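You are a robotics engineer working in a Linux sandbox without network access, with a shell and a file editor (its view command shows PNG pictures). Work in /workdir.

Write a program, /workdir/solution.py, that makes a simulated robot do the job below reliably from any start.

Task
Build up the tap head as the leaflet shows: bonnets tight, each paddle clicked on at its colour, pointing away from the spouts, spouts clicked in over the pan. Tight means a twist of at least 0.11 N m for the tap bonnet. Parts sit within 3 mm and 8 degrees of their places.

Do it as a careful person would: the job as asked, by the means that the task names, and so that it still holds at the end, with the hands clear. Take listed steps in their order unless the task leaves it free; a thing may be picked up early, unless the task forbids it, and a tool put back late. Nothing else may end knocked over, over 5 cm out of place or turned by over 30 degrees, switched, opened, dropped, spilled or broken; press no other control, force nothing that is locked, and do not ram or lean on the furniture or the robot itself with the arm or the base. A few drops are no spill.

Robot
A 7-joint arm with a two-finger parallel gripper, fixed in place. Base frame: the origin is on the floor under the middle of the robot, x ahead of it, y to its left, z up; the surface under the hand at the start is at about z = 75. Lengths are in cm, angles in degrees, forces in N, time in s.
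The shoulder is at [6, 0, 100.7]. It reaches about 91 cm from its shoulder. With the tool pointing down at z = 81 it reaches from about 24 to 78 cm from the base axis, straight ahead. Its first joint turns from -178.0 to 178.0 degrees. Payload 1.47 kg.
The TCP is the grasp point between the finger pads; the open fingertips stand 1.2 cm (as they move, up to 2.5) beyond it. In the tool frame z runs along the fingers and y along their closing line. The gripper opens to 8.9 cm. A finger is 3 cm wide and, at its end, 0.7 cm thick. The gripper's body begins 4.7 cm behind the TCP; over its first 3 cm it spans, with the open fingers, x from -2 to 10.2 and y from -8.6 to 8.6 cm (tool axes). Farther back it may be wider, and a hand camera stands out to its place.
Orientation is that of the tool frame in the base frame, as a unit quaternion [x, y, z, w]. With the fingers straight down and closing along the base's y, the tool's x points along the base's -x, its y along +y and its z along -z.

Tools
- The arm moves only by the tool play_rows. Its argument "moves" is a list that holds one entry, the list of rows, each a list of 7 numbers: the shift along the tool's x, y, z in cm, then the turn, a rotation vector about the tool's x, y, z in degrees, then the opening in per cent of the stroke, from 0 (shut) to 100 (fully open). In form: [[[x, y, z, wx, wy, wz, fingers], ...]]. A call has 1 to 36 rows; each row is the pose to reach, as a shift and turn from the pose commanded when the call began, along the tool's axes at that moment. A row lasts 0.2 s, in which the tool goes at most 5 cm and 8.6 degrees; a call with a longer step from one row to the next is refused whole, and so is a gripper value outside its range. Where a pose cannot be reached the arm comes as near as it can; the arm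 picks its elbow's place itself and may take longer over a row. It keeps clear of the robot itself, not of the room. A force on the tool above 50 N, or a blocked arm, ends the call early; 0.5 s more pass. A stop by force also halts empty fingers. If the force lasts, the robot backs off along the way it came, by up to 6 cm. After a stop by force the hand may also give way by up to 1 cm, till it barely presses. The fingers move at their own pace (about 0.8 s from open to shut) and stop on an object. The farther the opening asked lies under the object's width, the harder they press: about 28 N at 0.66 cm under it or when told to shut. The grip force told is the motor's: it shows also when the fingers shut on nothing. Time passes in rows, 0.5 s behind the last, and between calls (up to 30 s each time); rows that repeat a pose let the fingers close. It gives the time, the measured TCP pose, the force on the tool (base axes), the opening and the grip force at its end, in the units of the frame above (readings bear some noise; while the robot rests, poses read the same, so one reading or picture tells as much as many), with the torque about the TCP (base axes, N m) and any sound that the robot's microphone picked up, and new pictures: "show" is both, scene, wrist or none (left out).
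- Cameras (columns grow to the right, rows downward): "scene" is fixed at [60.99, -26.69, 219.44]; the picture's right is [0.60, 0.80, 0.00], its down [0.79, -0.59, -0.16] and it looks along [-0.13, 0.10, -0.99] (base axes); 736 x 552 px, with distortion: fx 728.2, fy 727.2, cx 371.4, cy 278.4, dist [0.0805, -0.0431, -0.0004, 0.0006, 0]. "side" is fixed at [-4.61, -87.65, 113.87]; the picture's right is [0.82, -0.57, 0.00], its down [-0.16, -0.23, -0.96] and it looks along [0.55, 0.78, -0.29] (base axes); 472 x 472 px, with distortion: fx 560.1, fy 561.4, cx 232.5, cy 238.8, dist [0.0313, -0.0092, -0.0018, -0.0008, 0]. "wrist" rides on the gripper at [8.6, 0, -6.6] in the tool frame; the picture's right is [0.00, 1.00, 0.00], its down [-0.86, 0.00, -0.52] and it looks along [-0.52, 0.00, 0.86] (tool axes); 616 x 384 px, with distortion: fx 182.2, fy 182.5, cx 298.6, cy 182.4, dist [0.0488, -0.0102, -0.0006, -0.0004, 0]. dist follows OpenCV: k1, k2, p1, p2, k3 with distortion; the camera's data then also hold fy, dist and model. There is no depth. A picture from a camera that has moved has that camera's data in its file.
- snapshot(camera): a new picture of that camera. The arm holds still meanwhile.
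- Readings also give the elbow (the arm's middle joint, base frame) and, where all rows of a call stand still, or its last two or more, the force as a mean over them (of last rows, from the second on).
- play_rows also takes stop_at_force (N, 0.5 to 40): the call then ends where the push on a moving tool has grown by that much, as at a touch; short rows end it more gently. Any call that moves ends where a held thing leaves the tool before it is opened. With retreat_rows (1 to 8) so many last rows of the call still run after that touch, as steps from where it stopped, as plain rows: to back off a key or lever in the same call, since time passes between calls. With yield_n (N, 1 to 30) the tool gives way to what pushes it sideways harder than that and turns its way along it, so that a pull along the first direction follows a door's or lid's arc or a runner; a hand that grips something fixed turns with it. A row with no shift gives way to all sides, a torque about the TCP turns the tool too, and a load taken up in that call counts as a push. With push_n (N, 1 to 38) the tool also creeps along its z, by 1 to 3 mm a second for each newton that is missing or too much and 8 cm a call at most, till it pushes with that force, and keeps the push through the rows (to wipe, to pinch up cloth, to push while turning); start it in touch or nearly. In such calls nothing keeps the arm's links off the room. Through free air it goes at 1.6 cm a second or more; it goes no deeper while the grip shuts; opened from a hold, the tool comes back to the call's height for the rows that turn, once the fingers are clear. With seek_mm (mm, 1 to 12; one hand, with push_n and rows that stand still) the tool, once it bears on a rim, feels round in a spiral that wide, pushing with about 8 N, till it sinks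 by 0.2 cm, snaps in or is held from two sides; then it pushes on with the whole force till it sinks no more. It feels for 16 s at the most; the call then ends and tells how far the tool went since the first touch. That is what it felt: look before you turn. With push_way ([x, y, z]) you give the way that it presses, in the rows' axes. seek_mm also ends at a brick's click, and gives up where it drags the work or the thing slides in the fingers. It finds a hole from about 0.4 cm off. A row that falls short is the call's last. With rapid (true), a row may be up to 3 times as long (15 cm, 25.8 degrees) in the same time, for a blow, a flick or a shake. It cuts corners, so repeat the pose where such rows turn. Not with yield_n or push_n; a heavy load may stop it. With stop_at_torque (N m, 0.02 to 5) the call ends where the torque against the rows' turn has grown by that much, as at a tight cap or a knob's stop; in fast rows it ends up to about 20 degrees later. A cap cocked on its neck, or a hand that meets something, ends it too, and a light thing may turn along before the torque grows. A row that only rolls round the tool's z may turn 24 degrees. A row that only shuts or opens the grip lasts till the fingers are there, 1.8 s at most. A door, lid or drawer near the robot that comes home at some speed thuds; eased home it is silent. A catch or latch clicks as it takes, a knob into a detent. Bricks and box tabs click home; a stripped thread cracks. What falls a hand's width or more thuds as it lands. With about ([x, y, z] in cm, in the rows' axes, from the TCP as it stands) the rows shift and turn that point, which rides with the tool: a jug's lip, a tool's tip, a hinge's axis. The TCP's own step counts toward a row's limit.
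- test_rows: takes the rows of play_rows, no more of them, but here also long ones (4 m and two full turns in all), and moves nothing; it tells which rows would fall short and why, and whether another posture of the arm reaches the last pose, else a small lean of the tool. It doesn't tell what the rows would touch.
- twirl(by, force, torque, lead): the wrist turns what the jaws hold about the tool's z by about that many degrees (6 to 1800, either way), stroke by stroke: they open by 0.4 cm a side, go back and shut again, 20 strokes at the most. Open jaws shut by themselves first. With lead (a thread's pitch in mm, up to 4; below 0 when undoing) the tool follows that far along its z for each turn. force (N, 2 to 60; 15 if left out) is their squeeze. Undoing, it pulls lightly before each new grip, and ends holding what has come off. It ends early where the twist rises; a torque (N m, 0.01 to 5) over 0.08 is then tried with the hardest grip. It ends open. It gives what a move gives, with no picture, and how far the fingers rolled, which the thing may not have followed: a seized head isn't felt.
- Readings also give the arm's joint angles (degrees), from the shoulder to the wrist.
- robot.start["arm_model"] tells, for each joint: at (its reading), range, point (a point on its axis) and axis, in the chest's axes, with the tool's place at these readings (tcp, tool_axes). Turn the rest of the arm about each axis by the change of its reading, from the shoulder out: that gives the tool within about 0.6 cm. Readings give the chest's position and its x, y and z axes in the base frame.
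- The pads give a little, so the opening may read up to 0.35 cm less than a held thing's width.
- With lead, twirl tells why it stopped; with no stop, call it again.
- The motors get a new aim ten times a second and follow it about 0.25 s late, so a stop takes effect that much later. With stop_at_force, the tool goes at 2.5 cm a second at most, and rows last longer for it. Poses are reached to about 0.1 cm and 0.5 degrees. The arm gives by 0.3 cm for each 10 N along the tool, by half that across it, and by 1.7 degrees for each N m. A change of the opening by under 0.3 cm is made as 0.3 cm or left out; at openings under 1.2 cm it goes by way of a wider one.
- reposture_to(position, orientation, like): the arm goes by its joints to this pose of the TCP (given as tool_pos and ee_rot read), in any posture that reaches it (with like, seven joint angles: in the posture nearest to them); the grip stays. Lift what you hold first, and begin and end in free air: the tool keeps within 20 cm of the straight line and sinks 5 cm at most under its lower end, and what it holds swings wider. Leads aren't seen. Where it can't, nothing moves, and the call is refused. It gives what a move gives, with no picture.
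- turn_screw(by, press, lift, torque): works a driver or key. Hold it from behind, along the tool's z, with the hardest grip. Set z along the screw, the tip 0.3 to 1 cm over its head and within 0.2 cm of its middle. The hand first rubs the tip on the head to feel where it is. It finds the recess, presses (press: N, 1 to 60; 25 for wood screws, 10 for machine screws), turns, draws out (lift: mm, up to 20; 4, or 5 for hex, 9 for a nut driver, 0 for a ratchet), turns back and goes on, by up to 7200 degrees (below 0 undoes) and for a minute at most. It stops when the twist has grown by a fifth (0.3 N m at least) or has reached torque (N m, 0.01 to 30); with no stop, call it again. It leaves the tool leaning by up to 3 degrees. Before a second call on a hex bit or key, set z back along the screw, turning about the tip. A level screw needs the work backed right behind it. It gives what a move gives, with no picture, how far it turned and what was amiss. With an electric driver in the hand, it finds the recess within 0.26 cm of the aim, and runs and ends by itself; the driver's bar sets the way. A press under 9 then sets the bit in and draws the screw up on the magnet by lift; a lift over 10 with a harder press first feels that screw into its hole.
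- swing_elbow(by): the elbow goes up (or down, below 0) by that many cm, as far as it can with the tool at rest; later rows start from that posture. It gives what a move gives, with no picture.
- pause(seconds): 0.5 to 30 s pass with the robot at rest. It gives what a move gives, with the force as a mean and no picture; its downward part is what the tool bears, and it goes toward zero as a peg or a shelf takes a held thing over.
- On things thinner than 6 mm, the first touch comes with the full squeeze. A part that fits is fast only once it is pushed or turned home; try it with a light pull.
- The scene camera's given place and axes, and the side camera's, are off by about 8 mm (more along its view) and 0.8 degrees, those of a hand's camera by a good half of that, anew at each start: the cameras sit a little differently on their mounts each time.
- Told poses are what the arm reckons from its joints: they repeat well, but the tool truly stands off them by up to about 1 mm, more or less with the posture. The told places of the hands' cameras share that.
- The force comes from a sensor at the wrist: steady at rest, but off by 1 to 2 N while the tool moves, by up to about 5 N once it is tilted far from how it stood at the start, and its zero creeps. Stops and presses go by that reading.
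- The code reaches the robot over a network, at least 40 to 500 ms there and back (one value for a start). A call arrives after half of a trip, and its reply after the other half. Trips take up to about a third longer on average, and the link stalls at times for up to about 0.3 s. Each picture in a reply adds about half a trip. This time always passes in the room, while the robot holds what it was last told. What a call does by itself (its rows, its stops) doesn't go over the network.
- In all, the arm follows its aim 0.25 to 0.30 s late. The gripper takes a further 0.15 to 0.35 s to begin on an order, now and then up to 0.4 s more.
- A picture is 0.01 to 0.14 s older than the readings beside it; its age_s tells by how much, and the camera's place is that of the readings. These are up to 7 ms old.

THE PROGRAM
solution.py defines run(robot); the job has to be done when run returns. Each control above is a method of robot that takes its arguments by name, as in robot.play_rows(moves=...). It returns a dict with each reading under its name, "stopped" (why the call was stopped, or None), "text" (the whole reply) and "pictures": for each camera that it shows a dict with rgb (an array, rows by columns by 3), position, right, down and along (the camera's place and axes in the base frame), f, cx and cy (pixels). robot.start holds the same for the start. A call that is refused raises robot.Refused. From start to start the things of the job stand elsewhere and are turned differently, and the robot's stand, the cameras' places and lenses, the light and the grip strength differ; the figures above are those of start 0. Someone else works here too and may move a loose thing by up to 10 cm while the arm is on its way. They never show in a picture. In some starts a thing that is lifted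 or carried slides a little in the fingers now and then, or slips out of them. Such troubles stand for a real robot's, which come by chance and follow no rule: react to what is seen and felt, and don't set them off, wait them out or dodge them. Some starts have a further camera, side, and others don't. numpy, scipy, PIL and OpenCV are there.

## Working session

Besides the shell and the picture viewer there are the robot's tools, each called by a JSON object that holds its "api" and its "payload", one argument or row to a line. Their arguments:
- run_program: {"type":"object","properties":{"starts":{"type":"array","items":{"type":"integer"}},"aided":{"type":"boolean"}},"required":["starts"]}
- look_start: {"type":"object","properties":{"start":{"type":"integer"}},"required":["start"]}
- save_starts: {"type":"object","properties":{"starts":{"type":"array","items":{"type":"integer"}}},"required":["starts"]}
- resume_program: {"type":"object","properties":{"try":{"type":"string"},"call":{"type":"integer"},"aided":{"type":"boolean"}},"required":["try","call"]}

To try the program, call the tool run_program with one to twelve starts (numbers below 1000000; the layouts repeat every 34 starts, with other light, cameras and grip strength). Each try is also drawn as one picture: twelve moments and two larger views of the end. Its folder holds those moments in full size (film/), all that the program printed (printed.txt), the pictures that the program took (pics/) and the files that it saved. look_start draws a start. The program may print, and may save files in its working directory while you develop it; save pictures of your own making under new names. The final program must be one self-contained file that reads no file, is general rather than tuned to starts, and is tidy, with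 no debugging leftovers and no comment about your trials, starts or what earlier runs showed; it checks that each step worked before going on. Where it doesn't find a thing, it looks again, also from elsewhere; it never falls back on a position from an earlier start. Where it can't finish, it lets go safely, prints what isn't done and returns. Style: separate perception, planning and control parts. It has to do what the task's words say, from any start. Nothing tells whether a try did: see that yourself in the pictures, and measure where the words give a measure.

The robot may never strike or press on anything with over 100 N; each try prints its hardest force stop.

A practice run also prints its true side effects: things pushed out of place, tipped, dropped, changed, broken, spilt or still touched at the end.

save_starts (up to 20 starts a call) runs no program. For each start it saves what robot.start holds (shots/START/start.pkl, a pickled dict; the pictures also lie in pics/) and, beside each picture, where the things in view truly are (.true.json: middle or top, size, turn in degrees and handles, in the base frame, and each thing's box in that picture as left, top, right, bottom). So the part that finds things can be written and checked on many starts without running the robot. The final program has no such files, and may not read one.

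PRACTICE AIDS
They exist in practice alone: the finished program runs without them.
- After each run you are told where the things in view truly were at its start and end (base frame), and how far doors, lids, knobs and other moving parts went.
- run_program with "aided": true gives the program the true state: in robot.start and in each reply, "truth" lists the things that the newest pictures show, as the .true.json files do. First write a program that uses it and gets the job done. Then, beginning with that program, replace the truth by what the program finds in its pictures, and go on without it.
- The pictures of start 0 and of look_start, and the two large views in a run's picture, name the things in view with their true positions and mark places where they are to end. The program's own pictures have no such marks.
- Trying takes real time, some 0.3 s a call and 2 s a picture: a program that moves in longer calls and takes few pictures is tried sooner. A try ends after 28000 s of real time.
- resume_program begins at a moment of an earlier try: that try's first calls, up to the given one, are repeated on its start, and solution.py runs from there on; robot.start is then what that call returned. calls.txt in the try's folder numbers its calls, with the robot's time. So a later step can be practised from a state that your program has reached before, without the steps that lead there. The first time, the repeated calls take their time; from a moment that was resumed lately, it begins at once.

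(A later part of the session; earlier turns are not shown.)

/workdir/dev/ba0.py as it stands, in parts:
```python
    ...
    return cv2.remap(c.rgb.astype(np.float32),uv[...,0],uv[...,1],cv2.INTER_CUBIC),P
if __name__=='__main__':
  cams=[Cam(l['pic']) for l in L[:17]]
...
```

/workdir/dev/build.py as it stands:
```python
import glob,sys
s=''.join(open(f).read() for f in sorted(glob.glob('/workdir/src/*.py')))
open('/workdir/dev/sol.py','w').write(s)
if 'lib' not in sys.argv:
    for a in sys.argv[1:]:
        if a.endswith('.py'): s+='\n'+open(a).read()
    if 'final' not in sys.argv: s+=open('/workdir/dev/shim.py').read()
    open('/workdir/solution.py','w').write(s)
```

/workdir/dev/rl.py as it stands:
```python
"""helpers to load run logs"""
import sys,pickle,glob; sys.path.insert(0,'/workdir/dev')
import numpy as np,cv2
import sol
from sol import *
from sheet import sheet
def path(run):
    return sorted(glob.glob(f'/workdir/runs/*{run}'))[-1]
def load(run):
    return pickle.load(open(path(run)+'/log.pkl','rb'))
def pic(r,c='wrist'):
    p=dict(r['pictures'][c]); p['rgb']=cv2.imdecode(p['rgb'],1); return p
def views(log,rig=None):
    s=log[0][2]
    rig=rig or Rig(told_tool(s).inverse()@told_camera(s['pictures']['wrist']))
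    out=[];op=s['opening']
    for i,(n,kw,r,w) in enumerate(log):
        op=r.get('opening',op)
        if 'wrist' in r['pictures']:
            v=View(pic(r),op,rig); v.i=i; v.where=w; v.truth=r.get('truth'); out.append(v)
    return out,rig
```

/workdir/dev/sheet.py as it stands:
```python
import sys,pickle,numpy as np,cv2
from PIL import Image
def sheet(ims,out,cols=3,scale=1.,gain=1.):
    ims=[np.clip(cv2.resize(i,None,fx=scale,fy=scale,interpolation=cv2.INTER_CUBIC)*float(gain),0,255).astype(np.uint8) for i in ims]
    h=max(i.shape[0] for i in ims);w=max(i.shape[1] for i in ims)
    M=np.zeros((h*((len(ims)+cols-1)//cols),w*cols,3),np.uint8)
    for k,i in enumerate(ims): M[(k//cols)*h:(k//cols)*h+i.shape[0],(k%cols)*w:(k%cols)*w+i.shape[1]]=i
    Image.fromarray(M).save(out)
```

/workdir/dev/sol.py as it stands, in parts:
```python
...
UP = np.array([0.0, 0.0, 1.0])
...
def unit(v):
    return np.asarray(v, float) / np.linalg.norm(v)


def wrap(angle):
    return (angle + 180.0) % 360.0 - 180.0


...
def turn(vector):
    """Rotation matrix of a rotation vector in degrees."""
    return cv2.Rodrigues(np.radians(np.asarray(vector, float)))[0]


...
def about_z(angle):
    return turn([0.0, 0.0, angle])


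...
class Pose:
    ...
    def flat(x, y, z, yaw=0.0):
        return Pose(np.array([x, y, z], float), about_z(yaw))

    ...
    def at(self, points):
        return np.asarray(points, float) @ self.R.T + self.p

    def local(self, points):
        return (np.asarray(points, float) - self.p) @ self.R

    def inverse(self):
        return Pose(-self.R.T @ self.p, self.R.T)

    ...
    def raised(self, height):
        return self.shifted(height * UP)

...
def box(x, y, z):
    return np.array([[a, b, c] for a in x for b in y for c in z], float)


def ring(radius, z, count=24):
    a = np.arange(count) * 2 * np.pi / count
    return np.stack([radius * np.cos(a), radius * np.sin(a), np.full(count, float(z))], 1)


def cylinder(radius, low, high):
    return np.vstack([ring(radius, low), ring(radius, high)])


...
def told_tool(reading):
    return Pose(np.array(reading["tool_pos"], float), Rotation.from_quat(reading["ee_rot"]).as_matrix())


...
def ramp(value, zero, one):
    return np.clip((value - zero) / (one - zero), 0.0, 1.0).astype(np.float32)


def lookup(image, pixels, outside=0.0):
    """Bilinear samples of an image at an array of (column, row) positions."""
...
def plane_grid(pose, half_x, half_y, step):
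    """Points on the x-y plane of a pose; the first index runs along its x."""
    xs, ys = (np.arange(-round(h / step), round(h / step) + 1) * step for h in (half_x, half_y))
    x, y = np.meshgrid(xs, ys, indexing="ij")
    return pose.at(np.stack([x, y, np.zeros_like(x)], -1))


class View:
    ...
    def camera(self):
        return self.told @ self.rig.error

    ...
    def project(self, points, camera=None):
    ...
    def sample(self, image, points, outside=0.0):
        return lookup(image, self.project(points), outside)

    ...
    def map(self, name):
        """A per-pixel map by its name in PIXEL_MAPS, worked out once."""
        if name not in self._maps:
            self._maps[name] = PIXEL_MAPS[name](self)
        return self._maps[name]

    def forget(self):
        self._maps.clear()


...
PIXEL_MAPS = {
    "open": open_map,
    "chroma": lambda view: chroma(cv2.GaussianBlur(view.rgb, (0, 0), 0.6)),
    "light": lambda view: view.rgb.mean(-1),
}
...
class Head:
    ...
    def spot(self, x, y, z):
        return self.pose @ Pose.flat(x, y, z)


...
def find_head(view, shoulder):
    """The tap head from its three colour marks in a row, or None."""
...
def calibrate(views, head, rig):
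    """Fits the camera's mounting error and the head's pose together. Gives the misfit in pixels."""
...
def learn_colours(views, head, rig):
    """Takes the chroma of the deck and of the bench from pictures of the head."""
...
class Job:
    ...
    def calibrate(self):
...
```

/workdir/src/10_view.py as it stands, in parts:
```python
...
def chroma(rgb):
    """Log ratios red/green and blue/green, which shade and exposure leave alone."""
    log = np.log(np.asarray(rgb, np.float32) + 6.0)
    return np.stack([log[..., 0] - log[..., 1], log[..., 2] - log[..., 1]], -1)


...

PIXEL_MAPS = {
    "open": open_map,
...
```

```bash
cd /workdir; cat >> dev/rl.py <<'E'
SH=np.array([6,0,100.7])
def setup(run):
    log=load(run); vs,rig=views(log)
    f=path(run)+'/calib.pkl'
    import os
    if os.path.exists(f):
        rig.error,rig.wood,rig.white,rig.mount,hp,hc=[Pose(*x) if isinstance(x,list) else x for x in pickle.load(open(f,'rb'))]; head=Head(hp,hc)
    else:
        cal=[v for v in vs if 'calibrate' in v.where][-8:]
        ms=[]
        for v in cal:
            ms.append(told_tool(log[v.i-1][2]).inverse()@v.told)
        rig.mount=Pose(np.mean([m.p for m in ms],0),Rotation.from_matrix([m.R for m in ms]).mean().as_matrix())
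        head=find_head(cal[0],SH); m=calibrate(cal,head,rig); learn_colours(cal,head,rig)
        pickle.dump([[x.p,x.R] if isinstance(x,Pose) else x for x in (rig.error,rig.wood,rig.white,rig.mount,head.pose,head.colours)],open(f,'wb'))
    for v in vs: v.forget()
    return log,vs,rig,head
def truths(vs):
    T={}
    for v in vs:
        for t in v.truth or []: T[(t['name'],tuple(t['centre']))]=t
    return list(T.values())
SURV=['014_start1','014_start10']+[f'015_start{k}' for k in (36,39,45,48,50,55,58,59,62,66,34)]
E
cat > /tmp/a.py <<'E'
from rl import *
import collections
for run in SURV:
    log,vs,rig,head=setup(run); sv=[v for v in vs if 'survey' in v.where]; T=truths(vs)
    d=rig.wood-rig.white; B=np.array([d,[-d[1],d[0]]])/(d@d)
    out=collections.defaultdict(list)
    for t in T:
        c=np.array(t['centre']); n=t['name']
        if 'plunger' in n: P=[np.r_[c[:2],75.5]]; 
        elif 'bonnet' in n: P=ring(0.9,0,8)+np.r_[c[:2],76.8]
        elif 'paddle' in n: P=[c]
        elif 'pan' in n: P=[c]
        else: continue
        for v in sv:
            P=np.array(P)
            if (v.sample(v.map('open'),P)>.99).all() and np.linalg.norm(v.camera.p-c)<40:
                out[n.split()[0] if 'paddle' in n else n.split()[1]].append(np.r_[np.median((v.sample(v.map('chroma'),P)-rig.white)@B.T,0),v.sample(v.map('light'),P).mean()])
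    W=[]
    for v in sv:
        P=plane_grid(head.spot(-5,0,0),15,35,0.7).reshape(-1,3); ok=v.sample(v.map('open'),P)>.99
        uv=(v.sample(v.map('chroma'),P)[ok]-rig.white)@B.T; W.append(uv[(uv[:,0]>.6)&(uv[:,0]<1.6)&(abs(uv[:,1])<.4)])
    W=np.vstack(W)
    print(run[4:],'d',d.round(2),'wood',np.percentile(W,[2,98],axis=0).T.round(2).tolist(),' '.join(f"{k}:{np.median(out[k],0).round(1).tolist()}" for k in sorted(out)))
print(set(t['name'] for t in T),len(T))
E
dev/py /tmp/a.py
```

```text
start1 d [ 0.18 -0.27] wood [[0.74, 1.21], [-0.1, 0.09]] blue:[-2.0, -0.6000000238418579, 94.69999694824219] bonnet:[-0.20000000298023224, -0.10000000149011612, 117.4000015258789] pan:[-0.20000000298023224, -0.0, 100.4000015258789] plunger:[1.100000023841858, 0.6000000238418579, 77.80000305175781] red:[1.7000000476837158, 3.200000047683716, 71.5] yellow:[3.5999999046325684, -1.399999976158142, 99.80000305175781]
start10 d [ 0.19 -0.28] wood [[0.72, 1.18], [-0.07, 0.06]] blue:[-1.600000023841858, -0.4000000059604645, 83.5999984741211] bonnet:[-0.20000000298023224, -0.0, 86.19999694824219] pan:[-0.10000000149011612, -0.0, 80.69999694824219] plunger:[1.5, 0.699999988079071, 69.30000305175781] red:[1.600000023841858, 3.0, 61.20000076293945] yellow:[3.0999999046325684, -1.2000000476837158, 100.69999694824219]
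start36 d [ 0.18 -0.27] wood [[0.75, 1.18], [-0.05, 0.06]] blue:[-2.0999999046325684, -0.800000011920929, 89.80000305175781] bonnet:[-0.20000000298023224, -0.10000000149011612, 126.0] pan:[-0.20000000298023224, -0.0, 116.5999984741211] plunger:[1.399999976158142, 0.699999988079071, 86.5999984741211] red:[1.600000023841858, 3.0, 90.0999984741211] yellow:[2.5999999046325684, -0.8999999761581421, 133.39999389648438]
start39 d [ 0.19 -0.29] wood [[0.72, 1.19], [-0.06, 0.06]] blue:[-1.899999976158142, -0.6000000238418579, 73.4000015258789] bonnet:[-0.10000000149011612, -0.0, 99.30000305175781] pan:[-0.10000000149011612, -0.0, 97.19999694824219] plunger:[1.399999976158142, 0.699999988079071, 71.0] red:[1.600000023841858, 2.799999952316284, 70.0999984741211] yellow:[3.5999999046325684, -1.5, 97.9000015258789]
start45 d [ 0.19 -0.28] wood [[0.73, 1.17], [-0.05, 0.06]] blue:[-2.0999999046325684, -0.800000011920929, 89.9000015258789] bonnet:[-0.10000000149011612, -0.0, 112.0999984741211] pan:[-0.10000000149011612, -0.0, 95.5] plunger:[1.2999999523162842, 0.699999988079071, 81.5999984741211] red:[1.600000023841858, 3.0, 72.0] yellow:[3.299999952316284, -1.2999999523162842, 108.80000305175781]
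start48 d [ 0.19 -0.28] wood [[0.73, 1.18], [-0.06, 0.06]] blue:[-2.0, -0.6000000238418579, 94.19999694824219] bonnet:[-0.10000000149011612, -0.0, 115.19999694824219] pan:[-0.10000000149011612, -0.0, 108.0999984741211] plunger:[1.399999976158142, 0.699999988079071, 79.5999984741211] red:[1.2999999523162842, 2.299999952316284, 95.0] yellow:[3.0999999046325684, -1.2000000476837158, 115.69999694824219]
start50 d [ 0.18 -0.28] wood [[0.76, 1.19], [-0.05, 0.07]] blue:[-2.0, -0.800000011920929, 118.0999984741211] bonnet:[-0.10000000149011612, -0.0, 138.3000030517578] pan:[-0.20000000298023224, -0.10000000149011612, 137.0] plunger:[1.5, 0.800000011920929, 104.19999694824219] red:[1.2999999523162842, 2.4000000953674316, 113.19999694824219] yellow:[3.200000047683716, -1.2000000476837158, 140.89999389648438]
start55 d [ 0.18 -0.28] wood [[0.75, 1.18], [-0.05, 0.05]] blue:[-1.899999976158142, -0.6000000238418579, 105.80000305175781] bonnet:[-0.10000000149011612, -0.10000000149011612, 139.89999389648438] pan:[-0.20000000298023224, -0.0, 135.6999969482422] plunger:[1.399999976158142, 0.699999988079071, 103.5] red:[1.399999976158142, 2.5, 97.19999694824219] yellow:[3.4000000953674316, -1.2999999523162842, 131.5]
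start58 d [ 0.19 -0.28] wood [[0.7, 1.18], [-0.05, 0.05]] blue:[-2.0999999046325684, -0.800000011920929, 76.5999984741211] bonnet:[-0.10000000149011612, -0.0, 112.69999694824219] pan:[-0.10000000149011612, -0.0, 102.80000305175781] plunger:[1.2999999523162842, 0.699999988079071, 84.19999694824219] red:[1.600000023841858, 2.799999952316284, 80.0] yellow:[2.200000047683716, -0.699999988079071, 118.0]
start59 d [ 0.19 -0.28] wood [[0.72, 1.18], [-0.06, 0.05]] blue:[-1.7000000476837158, -0.4000000059604645, 94.30000305175781] bonnet:[-0.10000000149011612, -0.0, 109.69999694824219] pan:[-0.10000000149011612, -0.0, 108.30000305175781] plunger:[1.2999999523162842, 0.699999988079071, 82.4000015258789] red:[1.399999976158142, 2.299999952316284, 91.30000305175781] yellow:[2.799999952316284, -1.100000023841858, 104.5999984741211]
start62 d [ 0.18 -0.28] wood [[0.73, 1.19], [-0.09, 0.08]] blue:[-2.0999999046325684, -0.699999988079071, 81.5] bonnet:[-0.20000000298023224, -0.0, 94.5] pan:[-0.10000000149011612, -0.0, 86.4000015258789] plunger:[1.7000000476837158, 0.699999988079071, 78.80000305175781] red:[1.600000023841858, 3.0, 70.69999694824219] yellow:[3.0, -1.100000023841858, 116.80000305175781]
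start66 d [ 0.18 -0.29] wood [[0.71, 1.19], [-0.05, 0.06]] blue:[-2.0, -0.699999988079071, 106.80000305175781] bonnet:[-0.20000000298023224, -0.0, 139.89999389648438] pan:[-0.10000000149011612, -0.0, 136.3000030517578] plunger:[1.2999999523162842, 0.699999988079071, 107.5999984741211] red:[1.5, 2.5999999046325684, 101.69999694824219] yellow:[2.200000047683716, -0.6000000238418579, 168.3000030517578]
start34 d [ 0.19 -0.29] wood [[0.71, 1.17], [-0.05, 0.05]] blue:[-2.0, -0.699999988079071, 85.30000305175781] bonnet:[-0.10000000149011612, -0.10000000149011612, 120.0999984741211] pan:[-0.10000000149011612, -0.0, 116.0999984741211] plunger:[1.5, 0.699999988079071, 94.30000305175781] red:[1.399999976158142, 2.4000000953674316, 98.0999984741211] yellow:[3.4000000953674316, -1.2999999523162842, 116.30000305175781]
{'yellow tap paddle', 'tap bonnet', 'spout', 'drip pan', 'tap plunger', 'red tap paddle', 'tap spring', 'drip grille', 'blue tap paddle'} 16
```

```bash
cd /workdir; cat > /tmp/a.py <<'E'
from rl import *
def tint(view):
    d=view.rig.wood-view.rig.white; B=np.array([d,[-d[1],d[0]]])/(d@d)
    return ((view.map('chroma')-view.rig.white)@B.T).astype(np.float32)
def solid(view):
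    u,v=np.moveaxis(view.map('tint'),-1,0)
    return np.maximum.reduce([ramp(u,0.72,0.35),ramp(np.abs(v),.18,.45),ramp(u,1.45,1.9)])
PIXEL_MAPS.update(tint=tint,solid=solid)
ims=[]
for run in ('014_start10','015_start66','015_start48'):
    log,vs,rig,head=setup(run); sv=[v for v in vs if 'survey' in v.where or 'calibrate' in v.where]
    P=plane_grid(head.spot(-2,0,0.5),28,55,0.15)
    lo=np.ones(P.shape[:2],np.float32); n=0; s=0; rgb=0;w=0
    for v in sv:
        ray=P-v.camera.p; dist=np.linalg.norm(ray,axis=-1); steep=-ray[...,2]/dist
        px=v.project(P); ok=(lookup(v.map('open'),px)>.99)&(steep>0.5)
        x=lookup(v.map('solid'),px); lo=np.where(ok,np.minimum(lo,x),lo); n=n+ok
        ww=ok*steep**16/dist**2; rgb=rgb+lookup(v.rgb,px)*ww[...,None]; w=w+ww
    a=(rgb/(w[...,None]+1e-12))[::-1,::-1]*1.3; b=np.stack([lo*255,lo*255,np.clip(n*30,0,255)],-1)[::-1,::-1]
    ims+=[a.astype(np.float32),b.astype(np.float32)]
sheet(ims,'v/a.png',2,1.1)
E
dev/py /tmp/a.py
```

```text
(no output)
```

View /workdir/v/a.png

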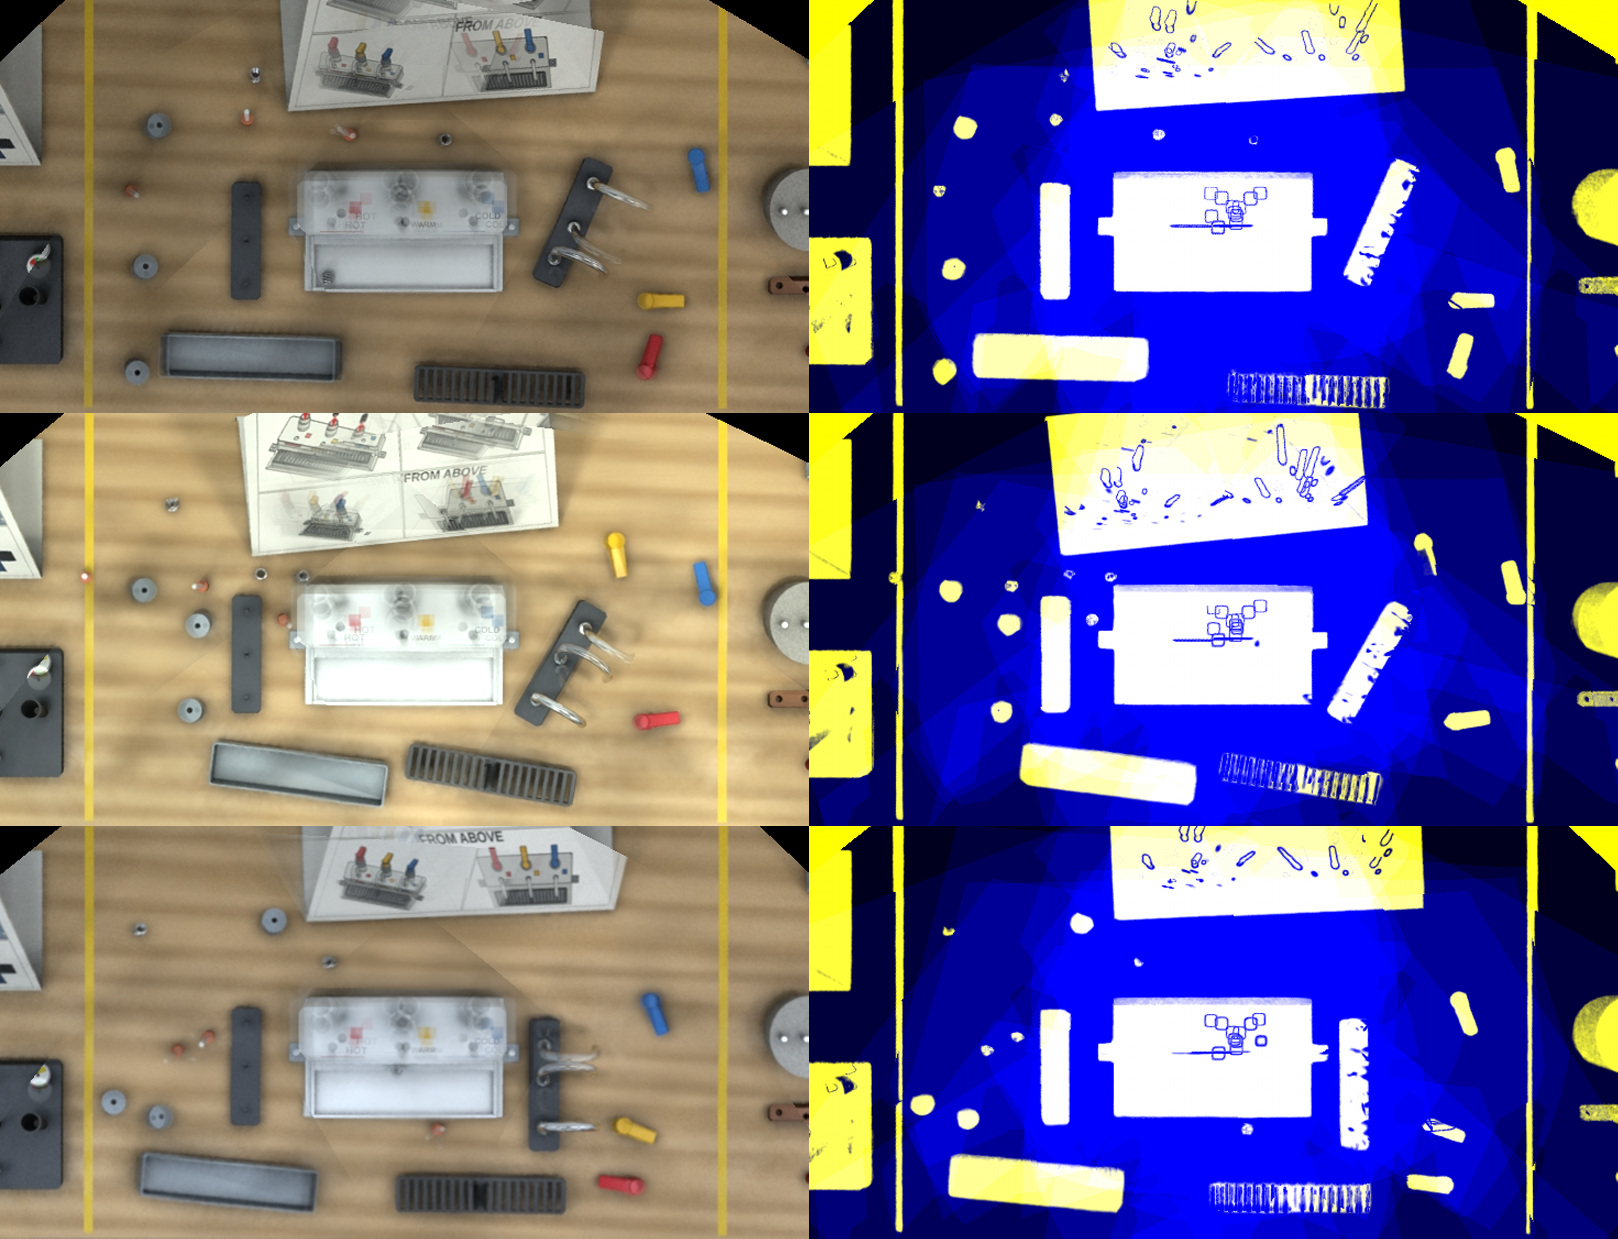

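```bash
cd /workdir; cat > src/05_kinds.py <<'E'


def tube(path, radius):
    """Convex pieces of a round tube along a path of (x, z) points."""
    path = np.asarray(path, float)
    along = np.gradient(path, axis=0)
    hoops = [ring(radius, 0, 12) @ turn([0, np.degrees(np.arctan2(dx, dz)), 0]).T + [x, 0, z]
             for (x, z), (dx, dz) in zip(path, along)]
    return [np.vstack(pair) for pair in zip(hoops, hoops[1:])]


@dataclass(frozen=True, eq=False)
class Kind:
    """A sort of thing. Its frame stands under its axis and lies as the head's does once it is fitted."""
    name: str
    solids: list
    round: bool = False                          # the same from all sides

    @property
    def height(self):
        return max(solid[:, 2].max() for solid in self.solids)


@dataclass(eq=False)
class Thing:
    kind: Kind
    pose: Pose
    colour: str = ""

    @property
    def solids(self):
        return [self.pose.at(solid) for solid in self.kind.solids]

    @property
    def upright(self):
        return self.pose.R[2, 2] > 0.9


SPOUT_PATH = ([(0, 2.3), (0, 4.5)] + [(3 * np.cos(a) - 3, 4.8 + 3 * np.sin(a)) for a in np.linspace(0, np.pi, 9)]
              + [(-6, 4.0)])
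PAN = Kind("pan", [box((-2.8, 2.8), (-12.0, 12.0), (0, 2.0))])
GRILLE = Kind("grille", [box((-2.35, 2.35), (-11.55, 11.55), (1.5, 1.8)), box((-1.6, 1.6), (-0.3, 0.3), (1.8, 3.2))])
PLUNGER = Kind("plunger", [cylinder(0.8, 0, 1.0), cylinder(0.3, 1.0, 4.6)], round=True)
SPRING = Kind("spring", [cylinder(0.7, 0, 1.5)], round=True)
BONNET = Kind("bonnet", [cylinder(1.55, 0, 1.8)], round=True)
PADDLE = Kind("paddle", [cylinder(1.1, 0, 1.9), np.vstack([box((0.5,), (-0.8, 0.8), (0.9, 1.8)),
                                                           box((4.8,), (-0.8, 0.8), (0.0, 0.9))])])
SPOUT = Kind("spout", [cylinder(0.5, 0, 1.3), cylinder(0.8, 1.3, 2.3)] + tube(SPOUT_PATH, 0.5))
RACK = Kind("spout rack", [box((-2.0, 2.0), (-9.0, 9.0), (0, 1.6))])
PEG_PLATE = Kind("peg plate", [box((-2.0, 2.0), (-7.9, 7.9), (0, 1.0))])
E
python - <<'E'
p='/workdir/src/10_view.py'; s=open(p).read()
a=s.index('PIXEL_MAPS = {')
s=s[:a]+'''def tint_map(view):
    """Chroma as (u, v): anything grey is near (0, 0), the bench's wood near (1, 0)."""
    dx, dy = view.rig.wood - view.rig.white
    return ((view.map("chroma") - view.rig.white) @ np.array([[dx, -dy], [dy, dx]]) / (dx * dx + dy * dy)).astype(np.float32)


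def solid_map(view):
    """1 where something other than the bench's wood shows."""
    u, v = np.moveaxis(view.map("tint"), -1, 0)
    other = np.maximum.reduce([ramp(u, 0.7, 0.35), ramp(np.abs(v), 0.18, 0.45), ramp(u, 1.45, 1.9)])
    light = view.map("light")
    around = cv2.medianBlur(light.astype(np.uint8), 31).astype(np.float32) + 5
    other = np.maximum(other, ramp(light / around, 0.55, 0.35))
    return cv2.morphologyEx(other, cv2.MORPH_CLOSE, np.ones((3, 3), np.uint8))


PIXEL_MAPS = {
    "open": open_map,
    "chroma": lambda view: chroma(cv2.GaussianBlur(view.rgb, (0, 0), 0.6)),
    "light": lambda view: view.rgb.mean(-1),
    "tint": tint_map,
    "solid": solid_map,
}
'''
open(p,'w').write(s)
E
cat > src/25_fit.py <<'E'


# =============================================================================
# Perception: fitting a thing's outline to pictures
# =============================================================================

def outline(view, solids):
    """Points on the outline of some convex solids that a view shows, and their outward pixel directions."""
    eye = view.camera.p

    def flatten(points):
        return (points[:, :2] - eye[:2]) / np.maximum(eye[2] - points[:, 2:], 0.5) * view.focal[0]

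    hulls = [solid[cv2.convexHull(flatten(solid).astype(np.float32), returnPoints=False)[:, 0]] for solid in solids]
    points, normals = [], []
    for hull in hulls:
        loop = np.vstack([hull, hull[:1]])
        lengths = np.r_[0, np.cumsum(np.linalg.norm(np.diff(flatten(loop), axis=0), axis=1))]
        marks = np.arange(0.7, lengths[-1] - 0.1, 1.5)
        here, ahead = (np.stack([np.interp(m, lengths, c) for c in loop.T], 1) for m in (marks, marks + 0.1))
        bare = np.ones(len(here), bool)
        for other in hulls:
            if other is not hull:
                corners = flatten(other)
                sides = np.roll(corners, -1, 0) - corners
                inward = sides[:, ::-1] * [-1, 1] / (np.linalg.norm(sides, axis=1, keepdims=True) + 1e-9)
                bare &= (flatten(here) @ inward.T - (corners * inward).sum(1)).min(1) < -0.3
        along = view.project(ahead) - view.project(here)
        points.append(here[bare])
        normals.append((along[:, ::-1] * [-1, 1] / (np.linalg.norm(along, axis=1, keepdims=True) + 1e-9))[bare])
    points, normals = np.vstack(points), np.vstack(normals)
    pixels = view.project(points)
    shown = np.all([lookup(view.map("open"), pixels + t * normals) > 0.99 for t in (-2, 3)], 0)
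    return points[shown], normals[shown]


MODE = ["grad", 0.3]
def edge_profiles(view, pixels, normals, offsets):
    """How much each offset along each normal looks like the edge between a thing and a calm background."""
    def colours(shift):
        return lookup(view.rgb, pixels[:, None] + normals[:, None] * (offsets + shift)[:, None])

    def contrast(a, b):
        step = a - b
        grey = step.mean(-1, keepdims=True)
        return np.linalg.norm(step - grey, axis=-1) + MODE[1] * np.abs(grey[..., 0])

    scale = 0.25 * np.percentile(view.map("light"), 70)
    inner, outer = colours(-0.9), colours(0.9)
    if MODE[0] == "grad":
        return np.tanh(contrast(inner, outer) / scale)
    if MODE[0] == "calm":
        return np.maximum(np.tanh(contrast(inner, outer) / scale) - np.tanh(contrast(colours(1.6), colours(3.4)) / scale), 0)
    if MODE[0] == "solid":
        f = lambda shift: lookup(view.map("solid"), pixels[:, None] + normals[:, None] * (offsets + shift)[:, None])
        return f(-0.7) + f(-2) - f(0.7) - f(2)


def fit_outline(kind, pose, views, freedoms, rounds=2):
    """Moves a pose till the thing's outline lies on edges. Gives the pose and how well edges bear it out.

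    Each freedom is (shift, turn) in the base frame: the farthest that the pose may be off in that way.
    """
    def moved(pose, amounts):
        shift, spin = np.tensordot(amounts, freedoms, 1)
        return Pose(pose.p + shift, turn(spin) @ pose.R)

    freedoms = np.array(freedoms, float)
    count, support = len(freedoms), 0.0
    lattice = np.array(list(np.ndindex(*[9 if count < 4 else 5] * count)), float)
    lattice = 2 * lattice / lattice.max() - 1
    for _ in range(rounds):
        seen = []
        for view in views:
            points, normals = outline(view, [pose.at(solid) for solid in kind.solids])
            pixels, own = view.project(points), pose.local(points)
            slopes = [((view.project(moved(pose, 0.1 * e).at(own)) - pixels) * normals).sum(1) * 10 for e in np.eye(count)]
            seen.append((view, pixels, normals, np.array(slopes).T))
        slopes = np.vstack([s[3] for s in seen])
        if len(slopes) < 10:
            return pose, 0.0
        reach = np.ceil(1.4 * np.abs(slopes).sum(1).max())
        offsets = np.arange(-reach, reach + 0.1, 0.25)
        edges = np.vstack([edge_profiles(*s[:3], offsets) for s in seen if len(s[1])]).astype(np.float32)
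        amounts = np.zeros(count)
        for size in (1.0, 0.3, 0.09):
            blur = max(2.4, size * np.percentile(np.abs(slopes), 90) * 0.7)
            smooth = cv2.GaussianBlur(edges, (0, 0), blur, sigmaY=1e-3)
            trials = amounts + size * lattice
            columns = np.clip(np.round((trials @ slopes.T + reach) * 4).astype(int), 0, len(offsets) - 1)
            scores = smooth[np.arange(len(slopes)), columns].mean(1)
            best = np.argmax(scores - 0.005 * (trials ** 2).sum(1))
            amounts, support = trials[best], float(scores[best])
        pose, freedoms = moved(pose, amounts), freedoms * 0.4
    return pose, support


def on_bench(kind, upright, shift, spin):
    """The freedoms of a thing that rests on something level."""
    still = np.zeros(3)
    ways = [([shift, 0, 0], still), ([0, shift, 0], still)]
    return ways if kind.round and upright else ways + [(still, spin * UP)]
E
python dev/build.py lib
cat >> dev/rl.py <<'E'
def true_thing(t):
    n=t['name']; c=np.array(t['centre']); z=t['foot_top_z'][0]; y=t['yaw']; d=lambda a: about_z(a)[:,0]
    if t['tilt']>45:
        k={'tap spring':SPRING}.get(n)
        if k is None: return None
        R=about_z(y)@turn([0,90,0]); return Thing(k,Pose(c-R[:,2]*.75,R))
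    if 'pan' in n: return Thing(PAN,Pose.flat(c[0],c[1],z,y+90))
    if 'grille' in n: return Thing(GRILLE,Pose.flat(c[0],c[1],z,y+90))
    if 'plunger' in n: return Thing(PLUNGER,Pose.flat(c[0],c[1],z))
    if 'spring' in n: return Thing(SPRING,Pose.flat(c[0],c[1],z))
    if 'bonnet' in n: return Thing(BONNET,Pose.flat(c[0],c[1],z))
    if 'paddle' in n: c=c-1.85*d(y+90); return Thing(PADDLE,Pose.flat(c[0],c[1],z,y+90),n.split()[0])
    if 'spout' in n:
        c=c-2.85*d(y-90); R=about_z(y+90)@turn([0,-3,0]); return Thing(SPOUT,Pose(np.r_[c[:2],z]+0.1*d(y+90),R))
def overlay(v,things,half=40,scale=4,gain=1.3,centre=None):
    c=v.project(np.vstack(things[0].solids).mean(0) if centre is None else centre).round().astype(int)
    M=np.array([[scale,0,-(c[0]-half)*scale+(scale-1)/2],[0,scale,-(c[1]-half)*scale+(scale-1)/2]],float)
    im=np.clip(cv2.warpAffine(v.rgb,M,(2*half*scale,2*half*scale),flags=cv2.INTER_CUBIC)*gain,0,255).astype(np.uint8)
    for t,col in zip(things,[(0,255,0),(255,0,255),(0,255,255)]*9):
        P,N=outline(v,t.solids)
        for p in v.project(P)@M[:,:2].T+M[:,2]: cv2.circle(im,tuple(np.round(p).astype(int).tolist()),0 if scale<4 else 1,col,-1)
    return im
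def near_views(vs,p,dmax=38,steep=.6):
    out=[v for v in vs if np.linalg.norm(v.camera.p-p)<dmax and unit(v.camera.p-p)[2]>steep and (v.sample(v.map('open'),p+ring(1.2,0.5,6))>.99).all()]
    return sorted(out,key=lambda v:np.linalg.norm(v.camera.p-p))
E
cat > /tmp/a.py <<'E'
from rl import *
log,vs,rig,head=setup('015_start34'); T=[true_thing(t) for t in truths(vs)]
ims=[]; done=set()
for t in T:
    if t.kind.name in done: continue
    done.add(t.kind.name)
    nv=near_views(vs[2:],t.pose.p)
    p,s=fit_outline(t.kind,t.pose,nv,on_bench(t.kind,t.upright,.4,3))
    print(t.kind.name,len(nv),(p.p-t.pose.p).round(2),round(wrap(p.yaw-t.pose.yaw),1),round(s,2))
    half,sc={'pan':(100,1.6),'grille':(100,1.6),'spout':(53,3),'paddle':(32,5)}.get(t.kind.name,(20,8))
    for v in nv[:3]: ims.append(overlay(v,[Thing(t.kind,p)],*((80,2) if half==100 else (half,sc))))
sheet(ims,'v/a.png',6)
E
dev/py /tmp/a.py
```

```text
pan 3 [0.3  0.12 0.  ] 0.1 0.41
grille 3 [-0.05  0.11  0.  ] -0.3 0.49
plunger 2 [-0.04  0.01  0.  ] 0.0 0.49
spring 9 [0.05 0.   0.  ] 0.0 0.45
bonnet 3 [0.01 0.08 0.  ] 0.0 0.54
paddle 2 [-0.02  0.03  0.  ] -0.4 0.68
spout 8 [-0.22  0.12  0.  ] 2.3 0.38
```

View /workdir/v/a.png

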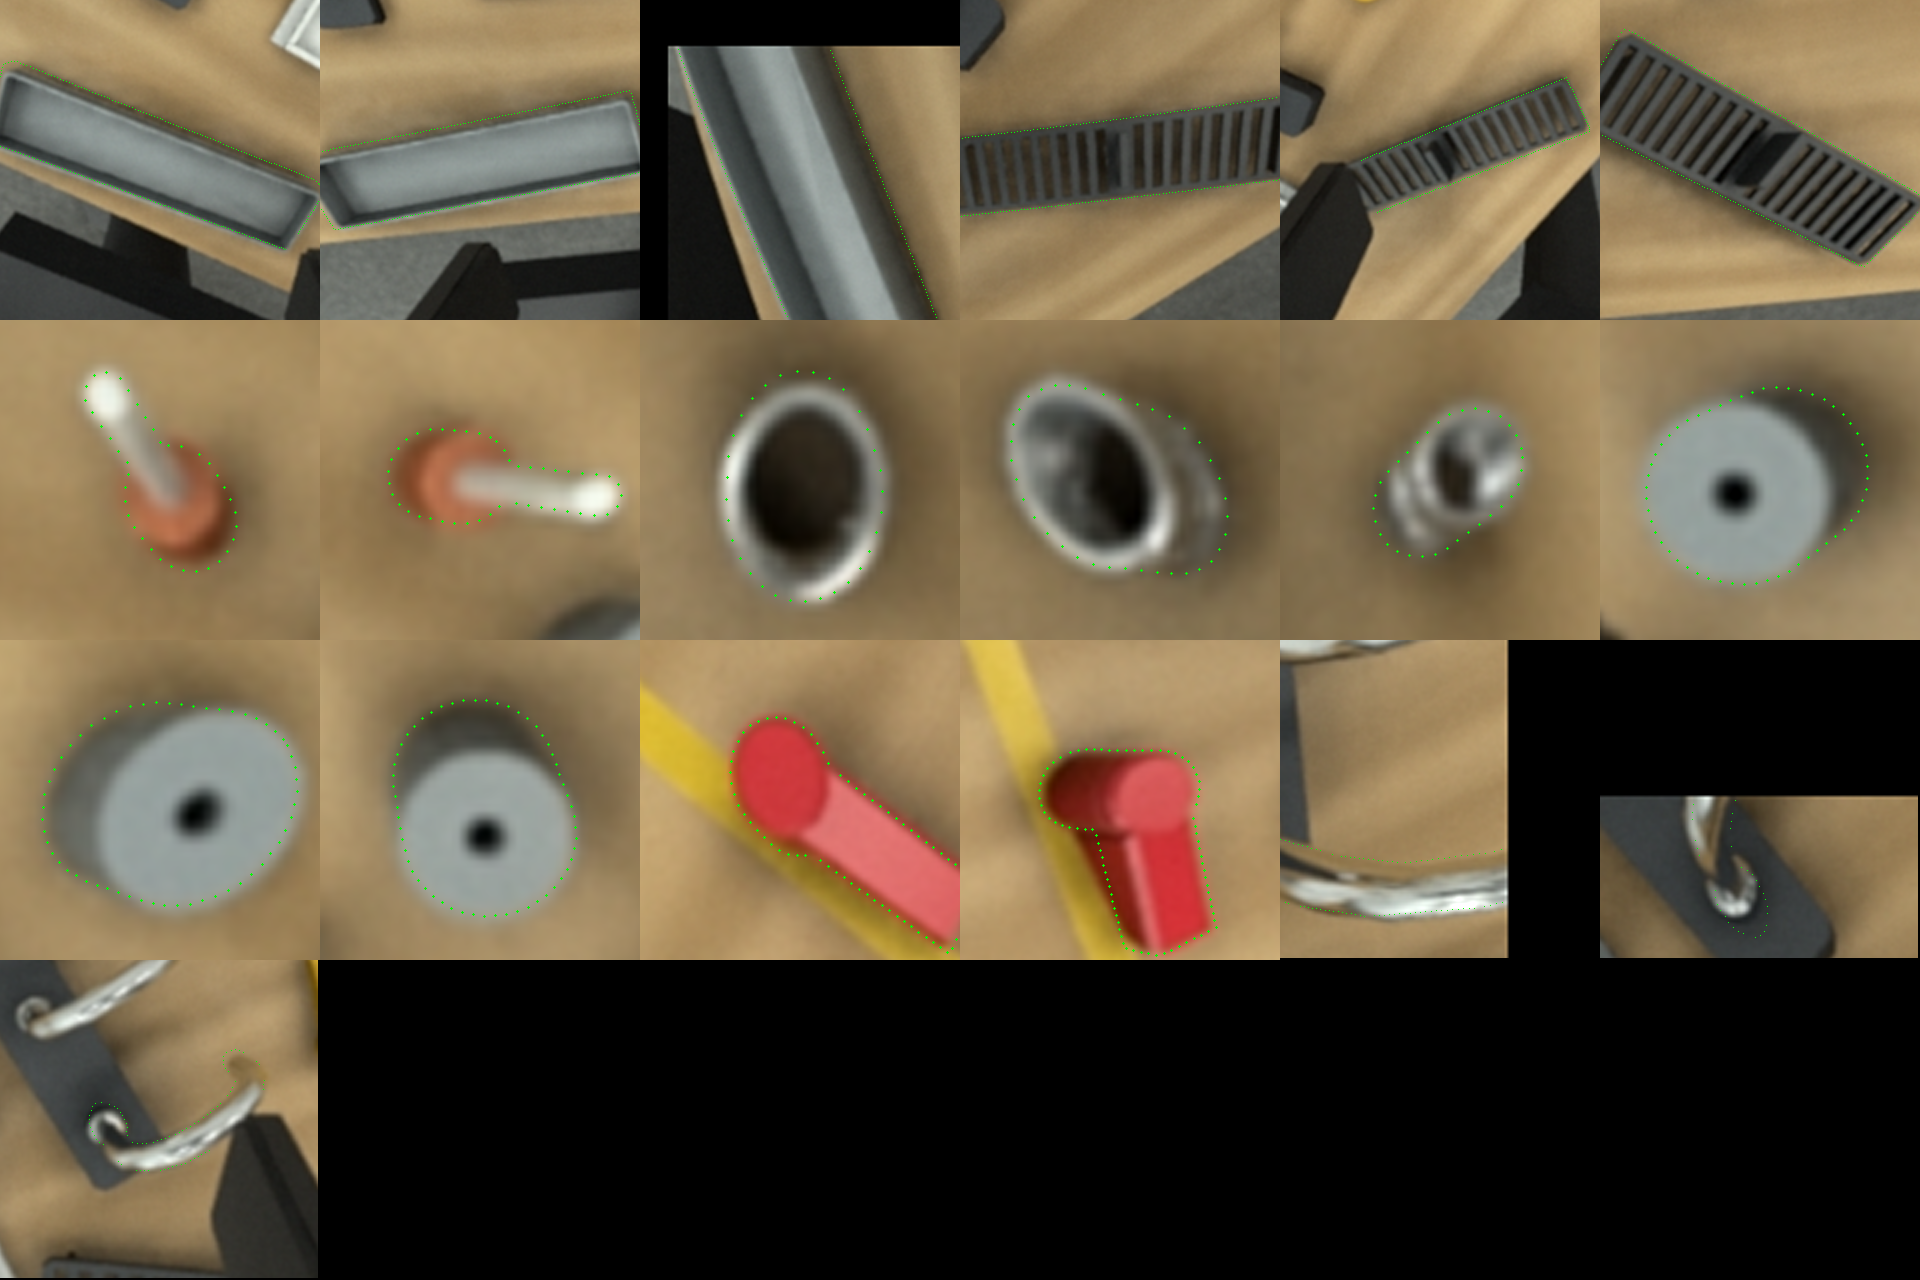

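```bash
cd /workdir; python - <<'E'
p='/workdir/src/05_kinds.py'; s=open(p).read()
s=s.replace("""    solids: list
    round: bool = False                          # the same from all sides
""","""    solids: list                                 # its bulk, in convex pieces
    looks: list                                  # groups of convex pieces whose outlines show as edges
    round: bool = False                          # the same from all sides
""")
a=s.index('SPOUT_PATH')
s=s[:a]+'''def face(half_x, half_y, z):
    return box((-half_x, half_x), (-half_y, half_y), (z,))


SPOUT_PATH = ([(0, 2.3), (0, 4.5)] + [(3 * np.cos(a) - 3, 4.8 + 3 * np.sin(a)) for a in np.linspace(0, np.pi, 9)]
              + [(-6, 4.0)])
PAN = Kind("pan", [box((-2.8, 2.8), (-12.0, 12.0), (0, 2.0))], [[face(2.8, 12.0, 2.0)]])
GRILLE = Kind("grille", [box((-2.35, 2.35), (-11.55, 11.55), (0, 1.8)), box((-1.6, 1.6), (-0.3, 0.3), (1.8, 3.2))],
              [[face(2.35, 11.55, 1.8)]])
PLUNGER_SOLIDS = [cylinder(0.8, 0, 1.0), cylinder(0.3, 1.0, 4.6)]
PLUNGER = Kind("plunger", PLUNGER_SOLIDS, [PLUNGER_SOLIDS], round=True)
SPRING = Kind("spring", [cylinder(0.7, 0, 1.5)], [[cylinder(0.7, 0, 1.5)], [ring(0.52, 1.5)]], round=True)
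BONNET = Kind("bonnet", [cylinder(1.55, 0, 1.8)], [[cylinder(1.55, 0, 1.8)], [ring(1.55, 1.8)], [ring(0.375, 1.8)]], round=True)
PADDLE_SOLIDS = [cylinder(1.1, 0, 1.9), np.vstack([box((0.5,), (-0.8, 0.8), (0.9, 1.8)), box((4.8,), (-0.8, 0.8), (0.0, 0.9))])]
PADDLE = Kind("paddle", PADDLE_SOLIDS, [PADDLE_SOLIDS])
SPOUT_SOLIDS = [cylinder(0.5, 0, 1.3), cylinder(0.8, 1.3, 2.3)] + tube(SPOUT_PATH, 0.5)
SPOUT = Kind("spout", SPOUT_SOLIDS, [SPOUT_SOLIDS[1:]])
RACK = Kind("spout rack", [box((-2.0, 2.0), (-9.0, 9.0), (0, 1.6))], [[face(2.0, 9.0, 1.6)]])
PEG_PLATE = Kind("peg plate", [box((-2.0, 2.0), (-7.9, 7.9), (0, 1.0))], [[face(2.0, 7.9, 1.0)]])
'''
open(p,'w').write(s)
p='/workdir/src/25_fit.py'; s=open(p).read()
s=s.replace("""            points, normals = outline(view, [pose.at(solid) for solid in kind.solids])
""","""            points, normals = map(np.vstack, zip(*(outline(view, [pose.at(s) for s in group]) for group in kind.looks)))
""")
s=s.replace("""    for _ in range(rounds):
        seen = []
""","""    for _ in range(rounds):
        seen = []
""")
s=s.replace("""    scale = 0.25 * np.percentile(view.map("light"), 70)
""","""    scale = 0.25 * view.map("level")
""")
open(p,'w').write(s)
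p='/workdir/src/10_view.py'; s=open(p).read()
s=s.replace("""    "tint": tint_map,""","""    "level": lambda view: float(np.percentile(view.map("light"), 70)),
    "tint": tint_map,""")
open(p,'w').write(s)
p='/workdir/dev/rl.py'; s=open(p).read()
s=s.replace("""        P,N=outline(v,t.solids)
""","""        P=np.vstack([outline(v,[t.pose.at(s) for s in g])[0] for g in t.kind.looks])
""")
open(p,'w').write(s)
E
python dev/build.py lib
cat > /tmp/dims.py <<'E'
from rl import *
D=[setup(r) for r in ('015_start34','015_start48','015_start66','015_start50')]
def cases(name):
    out=[]
    for log,vs,rig,head in D:
        T=[true_thing(t) for t in truths(vs)]
        if name=='rack':
            S=[t for t in T if t.kind is SPOUT]; y=S[0].pose.yaw; a,b=S[0].pose.p,S[1].pose.p
            cands=[Pose.flat(*c[:2],75,y) for c in (a,b)]; nv=near_views(vs[2:],a,32)
            ps=[fit_outline(RACK,c,nv,on_bench(RACK,True,.4,3)) for c in cands]; out.append((max(ps,key=lambda x:x[1])[0],nv)); continue
        if name=='plate':
            c=head.spot(-4.6,21.3,0); nv=near_views(vs[2:],c.p,32); out.append((fit_outline(PEG_PLATE,c,nv,on_bench(RACK,True,.8,3))[0],nv)); continue
        for t in [t for t in T if t and t.kind.name==name and t.upright][:1 if name in('spout',) else 2]:
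            out.append((t.pose,near_views(vs[2:],t.pose.p,34)[:6]))
    return out
def tune(name,make,x0,step=.1,free=(.3,1.5)):
    C=cases(name); x=np.array(x0,float)
    def ev(x):
        k=make(*x); r=[fit_outline(k,p,nv,on_bench(k,True,*free),1) for p,nv in C]
        return np.mean([s for _,s in r]),[p for p,_ in r]
    best,ps=ev(x); P0=[p for p,_ in C]
    for st in (step,step,step/2,step/4):
        C=[(p,c[1]) for p,c in zip(ps,C)]; best,ps=ev(x)
        for i in range(len(x)):
            for sg in (1,-1):
                for _ in range(4):
                    y=x.copy(); y[i]+=sg*st; s,q=ev(y)
                    if s>best: best,x,ps=s,y,q
                    else: break
    print(name,x.round(2),round(best,3),'off',np.array([a.local(b.p)[:2] for a,b in zip(P0,ps)]).round(2).tolist(),flush=True)
    return ps
if __name__=='__main__':
    tune('pan',lambda a,b,z:replace(PAN,looks=[[face(a,b,z)]]),[2.8,12,2])
    tune('grille',lambda a,b,z:replace(GRILLE,looks=[[face(a,b,z)]]),[2.35,11.55,1.8])
    tune('rack',lambda a,b,z:replace(RACK,looks=[[face(a,b,z)]]),[2,9,1.6])
    ps=tune('plate',lambda a,b,z:replace(RACK,looks=[[face(a,b,z)]]),[2,7.9,1.0]); print([(d[3].pose.local(p.p).round(2),round(p.yaw-d[3].pose.yaw,1)) for d,p in zip(D,ps)])
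    tune('bonnet',lambda a,z:replace(BONNET,looks=[[ring(a,z)]]),[1.55,1.8])
    tune('paddle',lambda r,h,w,l,z0,z1,z2,z3:replace(PADDLE,looks=[[cylinder(r,0,h),np.vstack([box((.5,),(-w,w),(z0,z1)),box((l,),(-w,w),(z2,z3))])]]),[1.1,1.9,.8,4.8,.9,1.8,0,.9])
E
time dev/py /tmp/dims.py
```

```text
pan [ 2.75 11.95  2.  ] 0.528 off [[0.14, -0.09], [0.07, 0.03], [-0.02, -0.02], [0.01, 0.11]]
grille [ 2.35 11.5   1.6 ] 0.51 off [[-0.04, -0.01], [0.0, -0.14], [-0.05, -0.05], [-0.06, 0.1]]
rack [2.   8.98 1.83] 0.412 off [[0.17, -0.04], [0.12, -0.1], [0.18, -0.08], [0.11, -0.1]]
plate [2.22 7.95 0.6 ] 0.144 off [[-0.42, -0.1], [-0.38, -0.06], [0.04, -0.08], [0.03, -0.09]]
[(array([-5.79, 21.49,  0.  ]), -3.3), (array([-5.64, 21.61,  0.  ]), -2.4), (array([-4.31, 21.52,  0.  ]), 3.8), (array([-4.43, 21.51,  0.  ]), 4.1)]
bonnet [1.58 1.82] 0.622 off [[0.02, 0.08], [0.01, 0.02], [-0.04, 0.01], [0.03, -0.12], [-0.09, -0.03], [-0.12, 0.06], [0.07, 0.08], [-0.01, -0.01]]
paddle [1.02 1.98 0.8  4.72 1.23 1.72 0.55 0.8 ] 0.755 off [[-0.01, 0.0], [0.02, 0.06], [-0.09, 0.04], [0.08, -0.03], [-0.13, -0.08], [0.06, -0.11], [0.1, -0.03], [-0.02, 0.05]]
real	0m17.505s
user	0m28.249s
sys	0m1.217s
```

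```bash
cd /workdir; sed -i 's/head.spot(-4.6,21.3,0)/head.spot(-6.8,21.3,0)/' /tmp/dims.py; cat > /tmp/d2.py <<'E'
import sys; sys.path.insert(0,'/tmp')
from dims import *
import dims
ps=tune('plate',lambda a,b,z:replace(RACK,looks=[[face(a,b,z)]]),[2,7.9,1.0]); print([(d[3].pose.local(p.p).round(2),round(p.yaw-d[3].pose.yaw,1)) for d,p in zip(D,ps)])
R2=replace(RACK,looks=[[face(2,9,1.8)]])
racks=[fit_outline(R2,p,nv,on_bench(R2,True,.3,2))[0] for p,nv in cases('rack')]
def mk(c0,c1,cr,za,R,lean,r):
    path=[(0,c1),(0,za-.3)]+[(R*np.cos(a)-R,za+R*np.sin(a)) for a in np.linspace(0,np.pi,9)]
    S=[cylinder(cr,c0,c1)]+tube(path,r); T=turn([0,-lean,0]); return replace(SPOUT,looks=[[s@T.T for s in S]])
old=cases
dims.cases=lambda n:[(r.raised(.1),near_views(d[1][2:],r.p,30)[:6]) for r,d in zip(racks,D)]
ps=tune('spout',mk,[1.7,2.3,.8,4.8,3,3,.5],.2,(.15,2))
print([(r.local(p.p).round(2),round(wrap(p.yaw-r.yaw),1)) for r,p in zip(racks,ps)])
pickle.dump([(r.p,r.R) for r in racks],open('/tmp/racks.pkl','wb'))
E
time dev/py /tmp/d2.py
```

```text
plate [2.9  8.27 1.15] 0.123 off [[0.84, 0.44], [0.18, 0.31], [0.41, 0.47], [-0.29, 0.42]]
[(array([-5.56, 21.93,  0.  ]), -1.5), (array([-6.15, 22.47,  0.  ]), 0.5), (array([-5.89, 21.97,  0.  ]), 0.4), (array([-6.86, 21.99,  0.  ]), 0.5)]
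spout [2.2  2.3  0.4  4.95 3.   3.3  0.4 ] 0.538 off [[0.23, 0.03], [0.12, 0.06], [0.05, -0.04], [-0.03, -0.04]]
[(array([0.23, 0.03, 0.1 ]), 1.9), (array([0.12, 0.06, 0.1 ]), 0.7), (array([ 0.05, -0.04,  0.1 ]), -2.1), (array([-0.03, -0.04,  0.1 ]), -0.1)]
real	0m12.075s
user	0m15.343s
sys	0m0.623s
```

```bash
cd /workdir; cat > /tmp/a.py <<'E'
from rl import *
log,vs,rig,head=setup('015_start66')
t=Thing(PEG_PLATE,head.spot(-6.8,21.3,0)); nv=near_views(vs[2:],t.pose.p,32)
ims=[overlay(v,[t],100,2) for v in nv[:4]]
racks=[Pose(*r) for r in pickle.load(open('/tmp/racks.pkl','rb'))]; r=racks[2]
S=[Thing(SPOUT,r@Pose(np.array([0,y,.1]),turn([0,-3,0]))) for y in (0,-6,6)]
nv=near_views(vs[2:],r.p,32)
ims+=[overlay(v,S+[Thing(replace(RACK,looks=[[face(2,9,1.8)]]),r)],66,3) for v in nv[:8]]
sheet(ims,'v/a.png',4)
E
dev/py /tmp/a.py
```

```text
(no output)
```

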